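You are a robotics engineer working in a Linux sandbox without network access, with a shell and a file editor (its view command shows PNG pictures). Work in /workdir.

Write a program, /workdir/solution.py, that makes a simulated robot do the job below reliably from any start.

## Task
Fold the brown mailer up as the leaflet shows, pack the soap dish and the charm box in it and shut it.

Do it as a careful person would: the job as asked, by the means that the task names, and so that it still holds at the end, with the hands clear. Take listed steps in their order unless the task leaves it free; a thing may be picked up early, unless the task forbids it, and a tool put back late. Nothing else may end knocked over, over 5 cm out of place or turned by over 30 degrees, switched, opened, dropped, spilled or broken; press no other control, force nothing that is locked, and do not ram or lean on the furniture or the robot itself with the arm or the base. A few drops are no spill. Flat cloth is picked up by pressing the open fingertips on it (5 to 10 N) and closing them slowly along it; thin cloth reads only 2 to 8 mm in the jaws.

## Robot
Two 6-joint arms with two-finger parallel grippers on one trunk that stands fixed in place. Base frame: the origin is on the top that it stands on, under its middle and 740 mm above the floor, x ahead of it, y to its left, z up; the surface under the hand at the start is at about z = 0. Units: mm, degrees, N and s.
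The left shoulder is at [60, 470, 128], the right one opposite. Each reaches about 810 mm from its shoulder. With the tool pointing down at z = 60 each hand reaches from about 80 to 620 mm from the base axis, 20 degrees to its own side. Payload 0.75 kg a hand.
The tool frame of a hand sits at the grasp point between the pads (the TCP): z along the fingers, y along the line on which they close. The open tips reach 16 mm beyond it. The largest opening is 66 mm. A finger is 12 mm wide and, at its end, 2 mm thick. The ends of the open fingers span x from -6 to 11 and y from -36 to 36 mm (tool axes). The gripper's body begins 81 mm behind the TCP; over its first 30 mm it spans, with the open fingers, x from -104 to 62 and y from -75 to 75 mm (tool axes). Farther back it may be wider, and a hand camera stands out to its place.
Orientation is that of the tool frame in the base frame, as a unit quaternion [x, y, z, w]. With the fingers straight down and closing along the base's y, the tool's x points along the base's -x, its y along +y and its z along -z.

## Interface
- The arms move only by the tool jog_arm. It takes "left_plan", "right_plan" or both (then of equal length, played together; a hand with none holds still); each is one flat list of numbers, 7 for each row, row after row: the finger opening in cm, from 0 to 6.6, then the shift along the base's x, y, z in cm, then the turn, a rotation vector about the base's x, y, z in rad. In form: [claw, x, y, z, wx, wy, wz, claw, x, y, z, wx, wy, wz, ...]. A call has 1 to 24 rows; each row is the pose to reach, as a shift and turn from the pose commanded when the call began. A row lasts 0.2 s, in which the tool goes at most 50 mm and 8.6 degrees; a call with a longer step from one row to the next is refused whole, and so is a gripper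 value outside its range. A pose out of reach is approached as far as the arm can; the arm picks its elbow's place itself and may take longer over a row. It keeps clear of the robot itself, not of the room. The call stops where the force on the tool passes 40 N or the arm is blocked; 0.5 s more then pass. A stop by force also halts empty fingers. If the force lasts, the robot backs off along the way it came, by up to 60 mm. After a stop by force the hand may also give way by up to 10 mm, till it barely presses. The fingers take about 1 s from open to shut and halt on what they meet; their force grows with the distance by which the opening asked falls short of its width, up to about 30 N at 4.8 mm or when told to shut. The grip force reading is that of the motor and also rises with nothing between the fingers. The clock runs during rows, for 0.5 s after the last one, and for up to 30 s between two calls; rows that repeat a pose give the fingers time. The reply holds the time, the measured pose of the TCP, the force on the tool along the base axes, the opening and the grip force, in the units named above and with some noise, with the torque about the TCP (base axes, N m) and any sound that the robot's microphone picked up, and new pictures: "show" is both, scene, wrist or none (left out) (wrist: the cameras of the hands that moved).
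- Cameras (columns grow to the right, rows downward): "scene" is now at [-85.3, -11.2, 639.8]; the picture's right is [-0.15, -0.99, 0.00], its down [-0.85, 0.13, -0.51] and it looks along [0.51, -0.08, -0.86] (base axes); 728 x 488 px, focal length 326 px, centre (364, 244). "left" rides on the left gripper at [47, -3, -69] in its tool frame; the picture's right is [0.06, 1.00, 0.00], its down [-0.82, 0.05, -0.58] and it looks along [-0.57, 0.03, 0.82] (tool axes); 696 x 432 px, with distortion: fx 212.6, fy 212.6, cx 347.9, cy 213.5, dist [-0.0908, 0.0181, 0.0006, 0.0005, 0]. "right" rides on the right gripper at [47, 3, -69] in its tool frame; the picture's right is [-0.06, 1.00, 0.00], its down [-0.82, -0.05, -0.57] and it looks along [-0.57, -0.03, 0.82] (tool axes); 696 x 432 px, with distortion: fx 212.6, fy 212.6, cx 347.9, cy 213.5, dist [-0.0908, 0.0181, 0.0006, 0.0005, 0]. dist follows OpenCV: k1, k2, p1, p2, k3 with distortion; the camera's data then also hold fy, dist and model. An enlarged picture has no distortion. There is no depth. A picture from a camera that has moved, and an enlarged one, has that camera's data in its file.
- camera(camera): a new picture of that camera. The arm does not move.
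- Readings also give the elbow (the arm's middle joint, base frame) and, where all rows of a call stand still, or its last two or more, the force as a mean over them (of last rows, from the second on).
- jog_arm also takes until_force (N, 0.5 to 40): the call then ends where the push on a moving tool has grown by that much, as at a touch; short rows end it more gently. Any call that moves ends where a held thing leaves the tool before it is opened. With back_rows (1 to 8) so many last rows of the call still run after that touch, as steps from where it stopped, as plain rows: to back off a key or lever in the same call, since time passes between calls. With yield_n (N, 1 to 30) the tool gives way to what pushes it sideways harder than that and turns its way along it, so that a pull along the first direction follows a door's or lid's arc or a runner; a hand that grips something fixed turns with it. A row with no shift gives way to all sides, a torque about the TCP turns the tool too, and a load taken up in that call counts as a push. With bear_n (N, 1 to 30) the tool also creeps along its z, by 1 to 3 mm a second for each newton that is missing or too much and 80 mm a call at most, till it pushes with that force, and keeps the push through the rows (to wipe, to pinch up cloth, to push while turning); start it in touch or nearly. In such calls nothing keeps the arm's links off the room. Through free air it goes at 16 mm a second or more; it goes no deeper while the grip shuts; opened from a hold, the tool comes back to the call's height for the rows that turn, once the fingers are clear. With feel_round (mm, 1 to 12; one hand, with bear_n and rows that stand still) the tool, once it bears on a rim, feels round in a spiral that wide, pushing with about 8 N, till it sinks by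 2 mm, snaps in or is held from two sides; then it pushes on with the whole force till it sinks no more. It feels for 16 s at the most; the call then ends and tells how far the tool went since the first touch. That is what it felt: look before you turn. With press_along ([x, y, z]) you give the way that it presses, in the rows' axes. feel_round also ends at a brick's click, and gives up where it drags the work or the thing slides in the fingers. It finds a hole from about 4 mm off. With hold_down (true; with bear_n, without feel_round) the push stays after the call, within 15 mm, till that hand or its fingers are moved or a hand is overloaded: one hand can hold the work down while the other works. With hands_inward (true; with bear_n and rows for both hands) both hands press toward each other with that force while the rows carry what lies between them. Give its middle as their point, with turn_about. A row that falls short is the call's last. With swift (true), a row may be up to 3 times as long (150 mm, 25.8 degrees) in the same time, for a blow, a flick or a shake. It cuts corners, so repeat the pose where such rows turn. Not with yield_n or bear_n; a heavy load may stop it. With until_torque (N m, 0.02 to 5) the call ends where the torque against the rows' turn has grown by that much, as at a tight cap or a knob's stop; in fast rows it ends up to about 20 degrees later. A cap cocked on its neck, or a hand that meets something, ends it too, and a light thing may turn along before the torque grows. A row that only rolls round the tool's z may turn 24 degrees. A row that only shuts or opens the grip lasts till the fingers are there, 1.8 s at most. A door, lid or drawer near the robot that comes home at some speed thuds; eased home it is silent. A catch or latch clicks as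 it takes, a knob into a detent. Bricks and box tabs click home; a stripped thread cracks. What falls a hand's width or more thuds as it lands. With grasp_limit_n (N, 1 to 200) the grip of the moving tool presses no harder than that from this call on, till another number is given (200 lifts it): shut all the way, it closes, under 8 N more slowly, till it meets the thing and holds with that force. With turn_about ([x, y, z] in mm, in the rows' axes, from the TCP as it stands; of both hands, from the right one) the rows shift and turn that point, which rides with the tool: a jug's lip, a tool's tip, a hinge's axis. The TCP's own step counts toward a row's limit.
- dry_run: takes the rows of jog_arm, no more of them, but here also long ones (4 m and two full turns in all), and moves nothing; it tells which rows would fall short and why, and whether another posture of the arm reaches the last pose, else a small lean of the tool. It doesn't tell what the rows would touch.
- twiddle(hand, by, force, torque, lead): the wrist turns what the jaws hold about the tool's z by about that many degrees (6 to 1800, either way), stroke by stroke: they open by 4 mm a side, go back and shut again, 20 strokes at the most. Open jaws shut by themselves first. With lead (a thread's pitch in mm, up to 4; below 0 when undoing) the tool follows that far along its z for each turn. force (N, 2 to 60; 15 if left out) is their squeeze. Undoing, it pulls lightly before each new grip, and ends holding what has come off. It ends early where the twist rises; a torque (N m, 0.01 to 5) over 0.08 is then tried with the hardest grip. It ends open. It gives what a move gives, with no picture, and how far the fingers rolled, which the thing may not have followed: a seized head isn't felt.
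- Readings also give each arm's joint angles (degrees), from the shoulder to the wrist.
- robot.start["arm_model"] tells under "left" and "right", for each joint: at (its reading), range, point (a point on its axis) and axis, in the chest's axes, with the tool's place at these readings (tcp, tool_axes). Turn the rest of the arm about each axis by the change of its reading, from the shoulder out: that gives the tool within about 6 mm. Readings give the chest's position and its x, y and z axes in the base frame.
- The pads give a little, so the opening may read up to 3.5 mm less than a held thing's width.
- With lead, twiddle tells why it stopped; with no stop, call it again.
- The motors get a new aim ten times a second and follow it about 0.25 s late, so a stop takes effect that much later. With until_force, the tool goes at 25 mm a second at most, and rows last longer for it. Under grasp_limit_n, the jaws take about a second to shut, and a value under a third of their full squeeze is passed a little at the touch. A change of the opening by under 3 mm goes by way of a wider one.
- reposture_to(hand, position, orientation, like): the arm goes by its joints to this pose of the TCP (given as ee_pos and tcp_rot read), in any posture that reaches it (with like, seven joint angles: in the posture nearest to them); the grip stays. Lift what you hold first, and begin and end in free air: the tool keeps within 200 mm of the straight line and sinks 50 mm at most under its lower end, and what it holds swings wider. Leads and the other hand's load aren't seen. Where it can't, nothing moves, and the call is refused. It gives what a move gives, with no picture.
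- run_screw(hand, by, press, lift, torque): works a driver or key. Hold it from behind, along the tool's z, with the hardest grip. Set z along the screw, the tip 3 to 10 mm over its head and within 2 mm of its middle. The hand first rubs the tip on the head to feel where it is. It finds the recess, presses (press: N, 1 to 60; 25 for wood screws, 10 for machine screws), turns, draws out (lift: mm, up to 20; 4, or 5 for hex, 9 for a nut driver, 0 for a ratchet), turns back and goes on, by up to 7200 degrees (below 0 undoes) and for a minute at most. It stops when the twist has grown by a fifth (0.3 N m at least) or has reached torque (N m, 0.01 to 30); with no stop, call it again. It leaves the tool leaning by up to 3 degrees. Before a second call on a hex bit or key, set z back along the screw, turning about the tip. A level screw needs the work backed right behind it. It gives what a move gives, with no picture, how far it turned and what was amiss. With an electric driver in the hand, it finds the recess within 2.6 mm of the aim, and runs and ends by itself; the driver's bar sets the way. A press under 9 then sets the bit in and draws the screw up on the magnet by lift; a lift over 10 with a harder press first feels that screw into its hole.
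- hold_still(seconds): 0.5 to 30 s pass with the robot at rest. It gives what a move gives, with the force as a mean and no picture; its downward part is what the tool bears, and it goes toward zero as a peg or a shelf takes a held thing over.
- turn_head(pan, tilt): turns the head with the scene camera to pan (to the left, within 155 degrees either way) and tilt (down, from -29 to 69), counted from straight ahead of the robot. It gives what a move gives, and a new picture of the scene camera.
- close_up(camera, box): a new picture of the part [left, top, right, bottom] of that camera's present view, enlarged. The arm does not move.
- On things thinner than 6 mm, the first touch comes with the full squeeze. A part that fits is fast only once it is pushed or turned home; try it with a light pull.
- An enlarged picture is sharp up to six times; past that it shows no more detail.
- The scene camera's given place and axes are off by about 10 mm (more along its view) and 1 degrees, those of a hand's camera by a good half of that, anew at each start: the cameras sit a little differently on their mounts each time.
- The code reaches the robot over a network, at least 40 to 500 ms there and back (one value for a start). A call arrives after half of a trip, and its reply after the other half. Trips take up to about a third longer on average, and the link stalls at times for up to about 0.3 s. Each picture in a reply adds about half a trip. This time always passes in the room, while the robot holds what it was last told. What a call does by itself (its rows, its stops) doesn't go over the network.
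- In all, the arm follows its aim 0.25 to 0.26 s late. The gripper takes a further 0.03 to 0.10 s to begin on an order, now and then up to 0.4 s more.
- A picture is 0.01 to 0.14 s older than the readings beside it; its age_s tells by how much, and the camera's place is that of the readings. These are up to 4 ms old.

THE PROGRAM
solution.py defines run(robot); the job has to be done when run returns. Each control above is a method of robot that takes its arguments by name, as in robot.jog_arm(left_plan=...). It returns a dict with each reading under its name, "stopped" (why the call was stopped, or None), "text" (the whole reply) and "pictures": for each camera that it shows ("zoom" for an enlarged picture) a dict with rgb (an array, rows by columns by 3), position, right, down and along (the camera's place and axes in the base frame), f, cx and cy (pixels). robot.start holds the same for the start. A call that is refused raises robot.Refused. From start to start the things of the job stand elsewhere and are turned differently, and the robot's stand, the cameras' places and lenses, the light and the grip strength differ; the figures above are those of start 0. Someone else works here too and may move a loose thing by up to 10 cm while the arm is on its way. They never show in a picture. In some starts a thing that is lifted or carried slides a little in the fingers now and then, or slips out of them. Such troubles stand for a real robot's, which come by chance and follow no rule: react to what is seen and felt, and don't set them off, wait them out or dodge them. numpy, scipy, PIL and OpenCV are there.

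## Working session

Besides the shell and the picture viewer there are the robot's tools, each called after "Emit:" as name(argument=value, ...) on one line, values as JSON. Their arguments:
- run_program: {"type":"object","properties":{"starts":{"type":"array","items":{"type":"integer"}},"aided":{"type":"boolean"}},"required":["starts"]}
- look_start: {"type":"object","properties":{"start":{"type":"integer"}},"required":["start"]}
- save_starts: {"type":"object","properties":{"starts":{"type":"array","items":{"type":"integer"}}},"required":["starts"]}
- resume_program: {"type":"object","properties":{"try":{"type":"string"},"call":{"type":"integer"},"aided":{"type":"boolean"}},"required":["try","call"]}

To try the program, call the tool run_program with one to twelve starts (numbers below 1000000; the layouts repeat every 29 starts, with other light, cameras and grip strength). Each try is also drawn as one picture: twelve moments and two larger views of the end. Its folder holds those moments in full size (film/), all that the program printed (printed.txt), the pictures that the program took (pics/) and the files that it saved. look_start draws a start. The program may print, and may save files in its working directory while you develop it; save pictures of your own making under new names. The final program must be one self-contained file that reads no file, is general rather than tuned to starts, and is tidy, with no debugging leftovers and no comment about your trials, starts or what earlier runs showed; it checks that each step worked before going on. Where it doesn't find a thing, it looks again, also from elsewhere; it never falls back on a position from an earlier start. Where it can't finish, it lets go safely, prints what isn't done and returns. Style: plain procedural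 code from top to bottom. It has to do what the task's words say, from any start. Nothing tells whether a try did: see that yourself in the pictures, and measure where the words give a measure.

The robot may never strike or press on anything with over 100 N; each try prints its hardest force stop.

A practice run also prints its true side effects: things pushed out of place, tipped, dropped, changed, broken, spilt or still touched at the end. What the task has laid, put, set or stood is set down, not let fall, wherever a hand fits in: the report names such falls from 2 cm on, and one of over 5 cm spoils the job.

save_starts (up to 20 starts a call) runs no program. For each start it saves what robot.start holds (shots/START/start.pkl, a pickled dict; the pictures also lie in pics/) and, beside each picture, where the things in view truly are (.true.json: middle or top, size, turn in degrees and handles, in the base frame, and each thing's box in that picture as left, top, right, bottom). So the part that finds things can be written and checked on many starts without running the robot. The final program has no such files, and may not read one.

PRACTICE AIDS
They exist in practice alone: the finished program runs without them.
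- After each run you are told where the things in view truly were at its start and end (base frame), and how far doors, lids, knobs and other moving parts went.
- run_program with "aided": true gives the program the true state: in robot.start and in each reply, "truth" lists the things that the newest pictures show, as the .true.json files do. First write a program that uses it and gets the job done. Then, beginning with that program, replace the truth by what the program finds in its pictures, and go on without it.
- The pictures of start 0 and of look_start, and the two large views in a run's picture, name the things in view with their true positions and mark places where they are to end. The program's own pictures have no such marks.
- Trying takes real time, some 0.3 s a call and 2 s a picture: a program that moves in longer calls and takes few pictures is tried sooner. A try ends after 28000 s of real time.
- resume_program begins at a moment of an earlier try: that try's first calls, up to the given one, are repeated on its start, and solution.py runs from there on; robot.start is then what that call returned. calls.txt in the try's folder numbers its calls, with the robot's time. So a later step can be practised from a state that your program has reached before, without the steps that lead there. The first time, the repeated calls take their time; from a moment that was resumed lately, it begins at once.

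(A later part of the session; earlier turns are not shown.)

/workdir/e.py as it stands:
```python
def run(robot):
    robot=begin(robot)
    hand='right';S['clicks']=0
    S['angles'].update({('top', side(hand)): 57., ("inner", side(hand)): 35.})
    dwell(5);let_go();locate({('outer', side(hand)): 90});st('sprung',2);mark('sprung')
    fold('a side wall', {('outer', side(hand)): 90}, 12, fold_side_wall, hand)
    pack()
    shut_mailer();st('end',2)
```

```bash
cd /workdir && ls && wc -l [a-d]_*.py dev.py e.py && cat a_motion.py
```

```text
a_motion.py
b_vision.py
c_find.py
c_track.py
c_wares.py
cases
d_fold.py
d_pack.py
d_shut.py
d_zmain.py
dev.py
e.py
fake.py
fit1.py
fit2.py
fit3.py
last.sh
lg.sh
lib.py
lib0.py
log.txt
m.py
mk.py
mkset.py
old
pics
rect0.py
runs
shots
solution.py
start0
t1.py
t10.py
t11.py
t12.py
t2.py
t3.py
t4.py
t5.py
t6.py
t7.py
t8.py
t9.py
tc.py
tl.py
v
  252 a_motion.py
  129 b_vision.py
  178 c_find.py
  141 c_track.py
   27 c_wares.py
  427 d_fold.py
  148 d_pack.py
  120 d_shut.py
   17 d_zmain.py
   49 dev.py
    8 e.py
 1496 total
import numpy as np
import cv2
from scipy.ndimage import map_coordinates
from scipy.spatial import cKDTree
from scipy.spatial.transform import Rotation

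HANDS = ('left', 'right')
SHOULDER = {'left': np.array([60., 470., 128.]), 'right': np.array([60., -470., 128.])}
STIFFNESS = np.array([43., 265., 227., 78., 37., 10.4])    # of the joints, N m/rad
SAG = np.array([0., .43, .45, 0., .1, 0.])                 # of the joints under their own weight, degrees
STICK = np.array([.28, .48, .48, .12, .15, .33])           # how far friction keeps them behind, degrees
DOWN = np.diag([-1., 1., -1.])
UP = np.array([0., 0., 1.])
TIP = np.array([2.5, 0., 16.])                             # from the TCP to the middle of the fingertips
SPREAD = np.array([0., .515, 0.])                          # from there to a fingertip, for each mm of opening
S = {}                                                     # all that the program knows


class Trouble(Exception):
    """The job cannot go on."""


class Hitch(Exception):
    """A try at a step went wrong."""


# ---------------------------------------------------------------- arm model

def turn(x=0., y=0., z=0.):
    """Rotation matrix of a rotation vector in degrees."""
    return Rotation.from_rotvec(np.radians([x, y, z])).as_matrix()


def wrap(angle):
    return (angle + 180.) % 360. - 180.


def inverse(hand, p, R):
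    """Joint angles that put the TCP at p, R."""
    w = p - 199.8 * R[:, 2] - SHOULDER[hand]
    r, d, upper = np.hypot(w[0], w[1]), np.linalg.norm(w), np.hypot(59.55, 300.)
    crank = np.arctan2(59.55, 300.)
    elbow = np.arccos(np.clip((d * d - upper ** 2 - 9e4) / (600. * upper), -1, 1)) + crank
    lift = np.arctan2(r, w[2]) - np.arccos(np.clip((upper ** 2 + d * d - 9e4) / (2 * upper * d), -1, 1)) - crank
    q = np.degrees([np.arctan2(w[1], w[0]), lift, elbow])
    Q = (turn(z=q[0]) @ turn(y=q[1] + q[2])).T @ R
    wrist = [np.arctan2(Q[1, 2], Q[0, 2]), np.arccos(np.clip(Q[2, 2], -1, 1)), np.arctan2(Q[2, 1], -Q[2, 0])]
    return np.r_[q, np.degrees(wrist)]


def forward(hand, q):
    """Place and axes of the TCP, and the Jacobian there (m, rad)."""
    waist = turn(z=q[0])
    upper = waist @ turn(y=q[1])
    fore = upper @ turn(y=q[2])
    rolled = fore @ turn(z=q[3])
    R = rolled @ turn(y=q[4]) @ turn(z=q[5])
    shoulder = SHOULDER[hand]
    elbow = shoulder + upper @ [59.55, 0., 300.]
    wrist = elbow + 300. * fore[:, 2]
    p = wrist + 199.8 * R[:, 2]
    axes = np.array([waist[:, 2], waist[:, 1], waist[:, 1], fore[:, 2], rolled[:, 1], R[:, 2]])
    points = np.array([shoulder, shoulder, elbow, wrist, wrist, wrist])
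    return p, R, np.vstack([np.cross(axes, p - points).T / 1000., axes.T])


def joints(hand):
    """Joint angles as the motors read them."""
    r = S['last']
    return inverse(hand, np.array(r[hand + '_ee_pos']), Rotation.from_quat(r[hand + '_tcp_rot']).as_matrix())


def true_pose(hand, q, errors):
    """Where the tool truly is. errors: of the six joints, of the shoulder's place, and of the camera's seat."""
    p, R, _ = forward(hand, q + errors[:6])
    return p + errors[6:9], R


def reading(hand):
    return true_pose(hand, joints(hand), S[hand]['errors'])


def axes_of(aim):
    """Tool axes of an aim: rolled about the vertical, then swung away from it."""
    return turn(*aim['swing']) @ turn(z=aim['roll']) @ DOWN


def lever(aim):
    """From the TCP to the fingertip that the aim is about."""
    return axes_of(aim) @ (TIP + SPREAD * aim['finger'] * aim['grip'])


def swing_and_roll(R, guess):
    """The swing and the roll, nearest to a guess, that give these tool axes."""
    axis = np.cross([0., 0., -1.], R[:, 2])
    swing = np.degrees(axis / max(np.linalg.norm(axis), 1e-9) * np.arccos(np.clip(-R[2, 2], -1, 1)))
    flat = turn(*-swing) @ R @ DOWN
    return swing, guess + wrap(np.degrees(np.arctan2(flat[1, 0], flat[0, 0])) - guess)


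def adopt(hand):
    """Take the measured pose as the aim."""
    (p, R), q, arm = reading(hand), joints(hand), S[hand]
    swing, roll = swing_and_roll(R, q[0] - q[5] - q[3] * np.cos(np.radians(q[4])))
    grip = arm['aim']['grip'] if 'aim' in arm else min(66., S['last'][hand + '_width'])
    arm.update(aim=dict(at=p + R @ TIP, swing=swing, roll=roll, grip=grip, finger=0, push=np.zeros(3), shut=0), q=q)


def resync(hand):
    """After a stop, the robot holds the measured pose."""
    adopt(hand)
    S[hand].update(way=np.zeros(6), sent=forward(hand, joints(hand) - S[hand]['sag'])[:2])


def anchor(hand):
    """In free air, find out anew from the readings which pose the robot has been told to hold."""
    S[hand].update(sag=SAG, sent=forward(hand, joints(hand) - SAG + STICK * S[hand]['way'])[:2])


def joints_for(hand, aim):
    errors = S[hand]['errors']
    return inverse(hand, aim['at'] - lever(aim) - errors[6:9], axes_of(aim)) - errors[:6]


def command(hand, aim):
    """The pose to command so that the soft, sticky joints come to the aim and push as asked."""
    arm, q = S[hand], joints_for(hand, aim)
    arm['way'] = np.clip(arm['way'] + wrap(q - arm['q']) / .15, -1, 1)
    arm['q'] = q
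    torque = forward(hand, q)[2].T @ np.r_[aim['push'], np.cross(lever(aim) / 1000., aim['push'])]
    return forward(hand, q - arm['sag'] + STICK * arm['way'] + np.degrees(torque / STIFFNESS))[:2]


def send(rows, **options):
    """Play rows of (place, axes, opening) for both hands. False if they fell short or the grip lost its hold."""
    for first in range(0, len(rows['left']), 24):
        plans = {}
        for hand in HANDS:
            p0, R0 = S[hand]['sent']
            plans[hand + '_plan'] = [float(v) for p, R, grip in rows[hand][first:first + 24] for v in
                                     (grip / 10, *(p - p0) / 10, *Rotation.from_matrix(R @ R0.T).as_rotvec())]
        S['last'] = S['robot'].jog_arm(**plans, **options)
        S['clicks'] += S['last']['text'].count('click')
        if S['last']['stopped'] or 'short' in S['last']['text']:
            extra(S['last'])
            for hand in HANDS:
                resync(hand)
            if S['last']['stopped'] and 'left the tool' not in S['last']['text']:
                raise Hitch('a hand was stopped')
            return False
        for hand in HANDS:
            S[hand]['sent'] = rows[hand][first:first + 24][-1][:2]
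    return True


def move(paths, step=30., wait=0, **options):
    """Move along lists of aims, one list a hand, played side by side. step is in mm a row."""
    rows = {hand: [] for hand in HANDS}
    for k in range(max(len(path) for path in paths.values())):
        legs, count = {}, 1
        for hand in HANDS:
            old = dict(S[hand]['aim'])
            new = {**old, **(paths[hand][k] if k < len(paths.get(hand, ())) else {})}
            shift = lever({**old, 'finger': new['finger']}) - lever(old)
            old.update(at=old['at'] + shift, finger=new['finger'])
            if k >= len(paths.get(hand, ())) or 'at' not in paths[hand][k]:
                new['at'] = old['at']
            angle = np.linalg.norm(new['swing'] - old['swing']) + abs(new['roll'] - old['roll'])
            count = max(count, np.linalg.norm(new['at'] - old['at']) / step, angle / 6.,
                        np.linalg.norm(new['push'] - old['push']) / 3., abs(new['grip'] - old['grip']) / 12.)
            legs[hand] = old, new
        count = int(np.ceil(count))
        for hand, (old, new) in legs.items():
            for i in range(1, count + 1):
                aim = {key: old[key] + (new[key] - old[key]) * i / count for key in new}
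                rows[hand].append((*command(hand, aim), 0. if new['shut'] else aim['grip']))
            S[hand]['aim'] = new
    for hand in HANDS:
        rows[hand] += rows[hand][-1:] * wait
    return send(rows, **options)


def settle(*hands, within=1.2):
    """Bring hands that are in free air closer to their aims, by learning how their joints sag here."""
    for _ in range(2):
        off = [hand for hand in hands if np.linalg.norm(miss(hand)) > within]
        for hand in off:
            arm = S[hand]
            error = np.clip(wrap(joints(hand) - arm['q']), -1.5, 1.5)
            arm['sag'] = arm['sag'] + error
            arm['way'] = np.where(abs(error) > .08, -np.sign(error), arm['way'])
        if off:
            move({hand: [{}] for hand in off}, wait=1)


def miss(hand):
    """From the aim to where the aimed fingertip is."""
    (p, R), now = reading(hand), S[hand]['aim']
    return p + R @ (TIP + SPREAD * now['finger'] * now['grip']) - now['at']


# ---------------------------------------------------------------- aims in the mailer's frame

def side(hand):
    """+1 for the hand on the mailer's +x side, -1 for the other."""
    return 1 if (turn(z=S['yaw'])[1, 0] > 0) == (hand == 'left') else -1


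def side_axes(hand):
    """Columns: outward to this hand's side, toward the lid, up."""
    return turn(z=S['yaw']) * [side(hand), 1, 1]


def aim(hand, at=None, lean=None, mount=None, grip=None, finger=None, push=None, axes=None, shut=None):
    """An aim in the hand's side axes, from the middle of the mailer's floor.

    lean: degrees that the hand leans outward and toward the lid. mount: the way that the tool's -x points,
    0 inward, 90 to the lid, -90 to the front. finger: +1 or -1 to aim with the finger that lies toward the lid
    or the front at mount 0 (inward or outward at mount -90), 0 for the middle. push: the force to exert.
    """
    M, out = side_axes(hand), {}
    handed = side(hand)
    if at is not None:
        out['at'] = S['centre'] + M @ at
    if lean is not None:
        out['swing'] = np.cross([0., 0., 1.], M @ [lean[0], lean[1], 0.])
    natural = -90. if hand == 'left' else 90.
    if axes is not None:
        z, x = -M @ axes[0], -M @ axes[1]
        out['swing'], out['roll'] = swing_and_roll(np.c_[x, np.cross(z, x), z], natural / 2)
    if mount is not None:
        out['roll'] = natural + wrap(S['yaw'] + 90. + 90. * handed - natural) - handed * mount
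    if grip is not None:
        out['grip'] = float(grip)
    if finger is not None:
        out['finger'] = -handed * finger
    if push is not None:
        out['push'] = M @ push
    if shut is not None:
        out['shut'] = shut
    return out


def fingertip(hand):
    """Where the readings put the aimed fingertip, in the hand's side axes."""
    p, R = reading(hand)
    offset = TIP + SPREAD * S[hand]['aim']['finger'] * S['last'][hand + '_width']
    return side_axes(hand).T @ (p + R @ offset - S['centre'])


def force(hand):
    return side_axes(hand).T @ S['last'][hand + '_wrist_force']
```

```bash
cd /workdir && cat d_fold.py
```

```text
# ---------------------------------------------------------------- folding

BENCH = np.array([235., 0., 90.])                          # where both hands reach all round the mailer


def other(hand):
    return HANDS[1 - HANDS.index(hand)]


def polar(angle):
    return np.array([np.cos(np.radians(angle)), np.sin(np.radians(angle))])


def go(hand, *aims, **options):
    """Move one hand through aims, each given as the keywords of aim."""
    return move({hand: [aim(hand, **one) for one in aims]}, **options)


def away():
    """+1 if the lid lies away from the robot, -1 if toward it."""
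    return 1 if wrap(S['yaw']) < 0 else -1


def dwell(seconds):
    """Give a crease time to set."""
    S['last'] = S['robot'].hold_still(seconds=seconds)


def gripping(hand):
    """Whether the shut fingers have card between them."""
    return 1 < S['last'][hand + '_width'] < 6


def close_on_card(hand):
    go(hand, dict(grip=0, push=(0, 0, 0)), wait=3)
    st('grip')
    if not gripping(hand):
        raise Hitch('a flap could not be gripped')


def hold(hand, u, y, lean, mount=0, push=12., over=70.):
    """Press the shut fingers on the card, to keep the mailer in its place."""
    go(hand, dict(at=(u, y, over), lean=lean, mount=mount, grip=0, finger=0), dict(at=(u, y, 14)), step=40)
    go(hand, dict(at=(u, y, 5)), dict(push=(0, 0, -push)), step=5)


def unhold(hand, by=(0, 0, 65)):
    at = fingertip(hand)
    go(hand, dict(push=(0, 0, 0)), dict(at=at + 15 * UP), dict(at=at + by))


def slide(goal):
    """Drag the blank to a pose, with a fingertip of each hand pressed on it."""
    for _ in range(4):
        start = pose_now()
        change = np.r_[goal[:2] - start[:2], wrap(goal[2] - start[2])]
        if np.hypot(*change[:2]) < 7 and abs(change[2]) < 3:
            return
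        move({hand: [aim(hand, (160, -8, 70), (25, 0), -90, 0, 0), aim(hand, (128, -8, 13))] for hand in HANDS}, step=40)
        move({hand: [aim(hand, (128, -8, 4.5), push=(0, 0, -5))] for hand in HANDS}, step=5)
        st('down')
        paths = {hand: [] for hand in HANDS}
        for part in (.25, .5, .75, 1.):
            set_frame(start + part * change)
            for hand in HANDS:
                one = aim(hand, (128, -8, 4.5), (25, 0), -90)
                one['push'] = np.r_[1.5 * change[:2] / max(np.hypot(*change[:2]), 10), -5.]
                paths[hand].append(one)
        move(paths, step=12)
        st('slid')
        move({hand: [aim(hand, push=(0, 0, 0)), aim(hand, (140, -8, 30)), aim(hand, (190, -20, 80))] for hand in HANDS})
        locate()


def flap_at(hinge, out, mount, length):
    """A flat flap: a point of its hinge, the way out to its edge, and the way along the hinge that a hand faces."""
    return dict(root=np.r_[hinge, 2.], out=np.r_[out, 0.], mount=np.r_[mount, 0.], length=length)


def ray(flap, angle):
    return polar(angle) @ [flap['out'], UP]


def posture(flap, angle, skew):
    """The axes of a hand that lies in the flap's plane at this angle, skewed along the hinge."""
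    c, s = polar(skew)
    return c * ray(flap, angle) + s * flap['mount'], c * flap['mount'] - s * ray(flap, angle)


def pry(hand, flap, skew, under=0., angle=38., press=7.5):
    """Press a finger's pad on the edge of a flat flap and carry the edge along its arc. False if it got away.

    under: how far the finger can reach below the flap, where that juts out over the table's edge."""
    root, out, radius = flap['root'] - (.5 + under) * UP, flap['out'], flap['length'] + .5
    before, down = root + (radius + 7) * out, UP * (under == 0)
    go(hand, dict(at=before + 50 * UP, axes=posture(flap, 72 - .6 * under, skew), grip=40 + 1.5 * under, finger=-np.cross(flap['mount'], out)[2]),
       dict(at=before + 10 * down), step=40)
    settle(hand)
    go(hand, dict(at=before, push=-5 * down), dict(at=root + radius * out, push=-6 * down),
       dict(push=-press * out - 6 * down), step=4)
    st('edge')
    radius = np.clip((fingertip(hand) - root) @ out, radius - 3, radius + 3)
    go(hand, *[dict(at=root + radius * ray(flap, a), push=.5 * ray(flap, a + 90) - press * (1 + a / 70) * ray(flap, a))
               for a in np.linspace(0, angle, 5)], step=4)
    st('arc')
    return (fingertip(hand) - root) @ ray(flap, angle) > radius - 4


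def take_edge(hand, flap, angle, skew):
    """Grip a flap that stands up at this angle."""
    axes = posture(flap, np.clip(angle, 55, 105), skew)
    go(hand, dict(at=flap['root'] + flap['length'] * ray(flap, angle) + 45 * axes[0], axes=axes, grip=40, finger=0), step=40)
    go(hand, dict(at=flap['root'] + (flap['length'] + 8) * ray(flap, angle)), step=20)
    settle(hand)
    go(hand, dict(at=flap['root'] + (flap['length'] - 24) * ray(flap, angle)), step=12)
    close_on_card(hand)


def slip_under(hand, flap):
    """Slide a finger along the table, under a flap that is off it."""
    edge, out = flap['root'] + flap['length'] * flap['out'], flap['out']
    go(hand, dict(at=edge + 16 * out + 50 * UP, axes=posture(flap, 52, 10), grip=60, finger=-np.cross(flap['mount'], out)[2]),
       dict(at=edge + 14 * out + 8 * UP))
    settle(hand)
    go(hand, dict(at=edge + 6 * out, push=-UP), dict(at=edge - 8 * out, push=-UP - out), step=5, wait=1)
    st('under')
    if (fingertip(hand) - edge) @ out > -3:
        raise Hitch('a finger did not get under a flap')
    go(hand, dict(at=edge - 13 * out))


def tip_up(hand, flap, pivot, pitch, roll):
    """Get a finger under a flat flap while the other hand tips the mailer up, about a pivot, by its front wall."""
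    helper, wall, R = other(hand), flap_at((35, -56.5), (0, -1), (-1, 0), 59.5), turn(y=roll) @ turn(x=-pitch)
    take_edge(helper, wall, S['angles']['front'], -20)
    at, axes = wall['root'] + 35.5 * ray(wall, 90), np.array(posture(wall, 90, -20))
    go(helper, dict(at=pivot + R @ (at - pivot), axes=axes @ R.T), step=6)
    st('tipped')
    slip_under(hand, flap)
    go(helper, dict(at=at, axes=axes, push=-2 * UP), step=6, wait=1)
    go(helper, dict(grip=30, push=(0, 0, 0)), dict(at=at + 55 * UP), step=15)
    st('set down')


def scoop(hand, flap):
    """Lift a flap with the finger that is under it, and grip it at about 52 degrees."""
    go(hand, *[dict(at=flap['root'] + flap['length'] * ray(flap, a) - under * ray(flap, 52), push=-flap['out'], grip=grip)
               for a, under, grip in ((22, 12, 48), (34, 16, 38), (43, 21, 30), (50, 26, 30))], step=5)
    st('scooped')
    close_on_card(hand)


def press_crease(hand, end, following):
    """Press a wall that the other hand holds bent over, so hard that it will rest nearly upright.

    end: +1 for the back wall, -1 for the front one. following: the other hand's aim meanwhile."""
    wall = flap_at((62, end * 56.5), (0, end), (-1, 0), 59.)

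    def on(angle):
        return wall['root'] + 48 * ray(wall, angle) + 2 * ray(wall, angle - 90)
    go(hand, dict(at=on(132) + (70, 10 * end, 60), lean=(22, 14 * (end > 0)), mount=0, grip=0, finger=0),
       dict(at=on(132) + 20 * UP), dict(at=on(137)), step=25)
    move({hand: [aim(hand, on(148), push=17 * ray(wall, 260))], other(hand): [aim(other(hand), **following)]}, step=3)
    st('pressed', 1)
    dwell(8)
    st('dwelt', 1)
    S['angles'].update({('back ear' if end > 0 else 'front ear', s): -13. for s in (1, -1)})
    go(hand, dict(push=(0, 0, 0)), dict(at=on(130) + 20 * UP), dict(at=(200, end * 60, 110)))


def take_front_wall(hand, under):
    """Pry the flat front wall up by its edge, and grip it."""
    helper, wall = other(hand), flap_at((48, -56.5), (0, -1), (-1, 0), 59.5)
    hold(helper, 30, -15, (18, 24), push=18)
    pry(hand, wall, -20, under, press=2.5)
    go(hand, *[dict(at=wall['root'] + 59.5 * ray(wall, a) - deep * ray(wall, 78) + 2 * ray(wall, -8), push=1.5 * ray(wall, a + 90),
                    axes=posture(wall, 78, -12), grip=36) for a, deep in ((52, 14), (66, 20), (78, 25))], step=6)
    st('stood')
    close_on_card(hand)
    unhold(helper, (140, 30, 100))


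def bend_front_wall(hand):
    helper, wall = other(hand), flap_at((48, -56.5), (0, -1), (-1, 0), 59.5)

    def swung(angle, down):
        return dict(at=wall['root'] + 34 * ray(wall, angle), axes=posture(wall, min(angle, 142), -12), finger=0, push=-down * UP)
    go(hand, *[swung(angle, 3) for angle in (95, 110, 125, 137)], step=8)
    st('over')
    if not gripping(hand):
        raise Hitch('the front wall slipped out')
    press_crease(helper, -1, swung(147, 3))
    go(hand, *[swung(angle, 2) for angle in (135, 120, 105, 92)], dict(grip=36, push=(0, 0, 0)), step=8)
    st('open')


def raise_front_wall(hand, pose, under):
    if S['angles']['front'] > 35:
        take_edge(hand, flap_at((48, -56.5), (0, -1), (-1, 0), 59.5), S['angles']['front'], -12)
    else:
        slide(pose)
        take_front_wall(hand, under)
    mark('front gripped')
    bend_front_wall(hand)
    go(hand, dict(at=(48, -58, 90)))


def wing_aim(wall, wing, pivot, along=66., out=24.):
    """The aim of a hand that holds the wing, with the lid in line with the back wall."""
    r, n = np.r_[0., polar(wall + 2)], np.r_[0., polar(wall + 92)]
    w = polar(wing) @ [(1., 0., 0.), n]
    c, s = polar(pivot)
    up_hand = c * w + s * r
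    at = np.r_[76.4, (56.5, 2.) + 59 * polar(wall)] + along * r + (out + 6) * w - 6 * up_hand
    return dict(at=at, axes=(up_hand, away() * (c * r - s * w)))


def take_wing(hand, pose):
    """Grip a wing of the flat lid."""
    helper, wing = other(hand), flap_at((76.4, 181), (1, 0), (0, away()), 50.6)
    slide(pose)
    if S['angles']['wing', side(hand)] > 12:
        hold(helper, 25, 170, (25, -10), push=14, over=100)
        slip_under(hand, wing)
    else:
        tip_up(hand, wing, np.array([62., 277., 0.]), 6, 2.5)
        hold(helper, 25, 170, (25, -10), push=14, over=100)
    scoop(hand, wing)
    unhold(helper, (0, 0, 80))


def raise_back_wall(hand, pose):
    """Take the lid by a wing and swing it, with the back wall, so far over that the wall stays up."""
    helper, back, bent = other(hand), S['angles']['back'], S['angles']['wing', side(hand)]
    if back < 25:
        take_wing(hand, pose)
    hold(helper, 70, -5, (45, 0), 90 * away(), 14, 80)
    if back >= 25:
        go(hand, dict(**wing_aim(back, bent, 55, along=110, out=90), grip=50, finger=0), wing_aim(back, bent, 55, along=90, out=55))
        settle(hand)
        go(hand, wing_aim(back, bent, 55), step=12)
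        close_on_card(hand)
    mark('gripped')

    def swung(wall, wing, pivot, down):
        return dict(**wing_aim(wall, wing, pivot), finger=0,
                    push=(40 + 1.2 * wall) / 125 * np.r_[0, polar(wall + 90)] - down * np.r_[0, polar(wall)])
    steps = (15, 50, 8, 0), (35, 45, 25, 0), (60, 36, 42, 0), (80, 25, 50, 2), (97, 15, 55, 8)
    go(hand, *[swung(*step) for step in steps if step[0] > min(back, 90)], step=12)
    st('swung')
    unhold(helper, (90, 0, 70))
    go(hand, dict(**wing_aim(115, 0, 60), push=-5 * UP), dict(**wing_aim(135, -20, 60), push=-3 * UP), step=12)
    st('over')
    if not gripping(hand):
        raise Hitch('the wing slipped out')
    press_crease(helper, 1, dict(**wing_aim(146, -28, 60), push=-2 * UP))
    go(hand, *[wing_aim(wall, wing, 60) for wall, wing in ((130, -22), (115, -14), (100, -8))], step=12)
    st('back')
    go(hand, dict(grip=30, push=(0, 0, 0)), wait=2)
    go(hand, wing_aim(95, -8, 55, along=100, out=80))
    st('free')
    go(hand, dict(at=(220, 40, 170)))


def sweep_ear(hand, end, leans):
    """Push an ear round with the fingertips, low down, so far that it springs back to a right angle.

    end: +1 for the back ear, -1 for the front one. leans: of the hand, at each 30 degrees."""
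    def behind(angle, z, gap):
        u, y = 42 * polar(angle) + gap * polar(angle - 90)
        return 85 + u, end * (58.5 - y), z
    go(hand, dict(at=(200, end * 60, 80), lean=(leans[0][0], -20), mount=-90, grip=0, finger=0), dict(at=(170, end * 110, 45), lean=leans[0]),
       dict(at=(122, end * 112, 12)), step=30)
    settle(hand)
    go(hand, dict(at=behind(-15, 11, 14)), step=12)
    for angle, z, lean in zip((10, 30, 60, 90, 120, 149), (11, 14, 19, 20, 20, 17), leans):
        go(hand, dict(at=behind(angle, z, 4), lean=lean), step=10)
    dwell(6)
    st('dwelt', 1)
    go(hand, dict(at=behind(120, 20, 4), lean=leans[4]), dict(at=behind(90, 20, 8), lean=leans[3]), dict(at=(130, end * 5, 45), lean=(35, -10)), step=15)
    st('ear', 1)


def fold_ears(hand):
    helper = other(hand)
    hold(helper, 112, 0, (25, 0), -90, 20)
    if S['angles']['back ear', side(hand)] < 60:
        sweep_ear(hand, 1, ((52, -3), (52, -3), (46, -12), (33, -25), (20, -28), (10, -30)))
    if S['angles']['front ear', side(hand)] < 60:
        sweep_ear(hand, -1, ((25, -20), (25, -18), (28, -10), (28, 0), (28, 0), (25, 10)))
    unhold(helper, (60, -10, 70))


def square_walls(hand):
    """Push the front wall, and the lid with the back wall, upright again."""
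    go(hand, dict(at=(170, -90, 130), lean=(25, -12), mount=-90, grip=0, finger=0), dict(at=(68, -112, 90)), dict(at=(68, -105, 46)),
       dict(at=(68, -70, 46)))
    go(hand, dict(at=(68, -54, 46)), step=5, wait=1)
    st('front', 1)
    go(hand, dict(at=(68, -90, 60)), dict(at=(170, -80, 150), lean=(25, 0)), dict(at=(200, 60, 200)), dict(at=(190, 170, 210)),
       dict(at=(55, 170, 195), lean=(20, 10)), step=40)
    go(hand, dict(at=(55, 100, 200)), dict(at=(55, 44, 200)), step=12, wait=1)
    st('back', 1)
    go(hand, dict(at=(55, 80, 240)), dict(at=(220, 60, 240), lean=(20, 0)), step=40)


def on_side_flap(wall, roll, along):
    """The point that far along the inner wall, with the outer wall and both top creases bent by these angles."""
    u, z = (88.3, 2.) + 59 * polar(wall) + 6.9 * polar(wall + roll) + along * polar(wall + 2 * roll)
    return np.array([u, -14., z])


def raise_side_wall(hand):
    flap = flap_at((152.5, -10), (1, 0), (0, -1), 59.)
    if S['angles']['inner', side(hand)] > 12:
        hold(other(hand), 22, -20, (20, 0), -90, 20, 95)
        slip_under(hand, flap)
    else:
        tip_up(hand, flap, np.array([212., 58., 0.]), 6, 2)
        hold(other(hand), 22, -20, (20, 0), -90, 20, 95)
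    scoop(hand, flap)
    go(hand, *[dict(at=on_side_flap(wall, (slope - wall) / 2, 32), axes=posture(flap, slope, 8), finger=0)
               for wall, slope in ((20, 58), (45, 68), (70, 80), (88, 90))], step=10)
    st('up', 1)
    dwell(3)
    go(hand, dict(at=on_side_flap(60, 8, 32), axes=posture(flap, 76, 8)), dict(grip=40), dict(at=(150, -16, 135)))
    st('free', 1)


def roll_side_wall(hand):
    """Roll the raised flap over the ears with one finger, till the fingers have the double wall between them."""
    def rolled(wall, roll, lean, grip):
        return dict(at=on_side_flap(wall, roll, 36) + np.insert(2 * polar(wall + 2 * roll - 90), 1, 0), lean=(lean, -14), grip=grip)
    go(hand, dict(at=(190, -14, 125), lean=(27, -14), mount=-90, grip=60, finger=1))
    if S['angles']['top', side(hand)] < 30:
        go(hand, dict(at=(175, -14, 90)))
        go(hand, *[rolled(wall, roll, 27, 60) for wall, roll in ((58, 11), (82, 12), (88, 22), (89, 34))], step=10)
    else:
        go(hand, dict(at=(115, -14, 105), lean=(32, -14), grip=54))
        go(hand, *[dict(at=(u, -14, z)) for u, z in ((104, 80), (76, 74), (46, 72))], step=10)
    go(hand, rolled(89, 45, 25, 54), rolled(89, 55, 20, 49), step=10)
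    S['angles'].update({('top', side(hand)): 57., ('inner', side(hand)): 35.})
    st('rolled', 1)
    unhold(other(hand), (0, 0, 80))
    go(other(hand), dict(at=(200, 0, 110)))
    go(hand, rolled(89, 65, 14, 40), dict(at=(54, -11, 27), lean=(4, -14)), dict(at=(61, -7, 16), lean=(-8, -14), grip=32), step=6)
    st('deep', 1)
    mark('deep')


def seat_side_wall(hand):
    """Squeeze the double wall and draw it down till its tabs click into the slots."""
    def squeeze(grip, z, down=0):
        for _ in range(4):
            if go(hand, dict(at=(90.5, -6, z), lean=(-8, -14), finger=-1, grip=grip, push=(0, 0, -down)), step=3, wait=1):
                return
    for _ in range(3):
        for grip in (24, 17, 9, 12):
            squeeze(grip, 21)
        st('squeezed', 1)
        squeeze(12, 13, 5)
        st(('seated', S['clicks']), 1)
        if S['clicks']:
            S['angles'].update({('top', side(hand)): 85., ('inner', side(hand)): 95.})
            go(hand, dict(at=(96, -6, 20), grip=24, push=(0, 0, 0)), dict(at=(96, -18, 85), lean=(0, -14)), step=15)
            return
    raise Hitch('the tabs did not click home')


def fold_side_wall(hand):
    if S['angles']['outer', side(hand)] < 25:
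        raise_side_wall(hand)
    else:
        hold(other(hand), 22, -20, (20, 0), -90, 20, 95)
    mark('side up')
    square_walls(hand)
    roll_side_wall(hand)
    seat_side_wall(hand)


def let_go():
    """Open both hands and lift them clear."""
    move({hand: [dict(push=np.zeros(3), grip=min(max(S['last'][hand + '_width'], 10.) + 12, 66.), shut=0)] for hand in HANDS}, wait=3)
    move({hand: [dict(at=S[hand]['aim']['at'] - 35 * axes_of(S[hand]['aim'])[:, 2] + 35 * UP)] for hand in HANDS}, step=12)


def attempt(step, *arguments):
    """Try a step. If it goes wrong, let go and give False."""
    try:
        step(*arguments)
    except Hitch as hitch:
        note('HITCH', step.__name__, hitch)
        let_go()
        return False
    return True


def fold(what, hoped, slack, step, *arguments):
    """Repeat a step till it goes smoothly and some creases are seen at the angles hoped for, less the slack."""
    for _ in range(5):
        smooth = attempt(step, *arguments)
        locate(hoped)
        mark(what)
        if smooth and all(S['angles'][name] > angle - slack for name, angle in hoped.items()):
            return
    raise Trouble(f'{what} could not be folded')


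def fold_mailer():
    stand_clear()
    edge = table_edge()
    note('edge', edge)
    at_edge = np.array([edge - 47, 0. if edge > 352 else 118 * np.sign(S['centre'][1]), 90.])
    make_room(at_edge)
    mark('room')
    hand = 'left' if at_edge[1] >= 0 else 'right'
    fold('the front wall', {'front': 88}, 8, raise_front_wall, hand, at_edge, 7)
    at_edge[0] = max(at_edge[0], 324.) if edge > 352 else at_edge[0]
    fold('the back wall', {'back': 88, ('wing', side(hand)): -10}, 10, raise_back_wall, hand, at_edge)
    make_room(BENCH)
    slide(BENCH)
    mark('slid')
    for hand in 'right', 'left':
        fold('the ears', {('back ear', side(hand)): 90, ('front ear', side(hand)): 90}, 28, fold_ears, hand)
    for hand in HANDS:
        S['clicks'] = 0
        fold('a side wall', {('outer', side(hand)): 90}, 12, fold_side_wall, hand)
```

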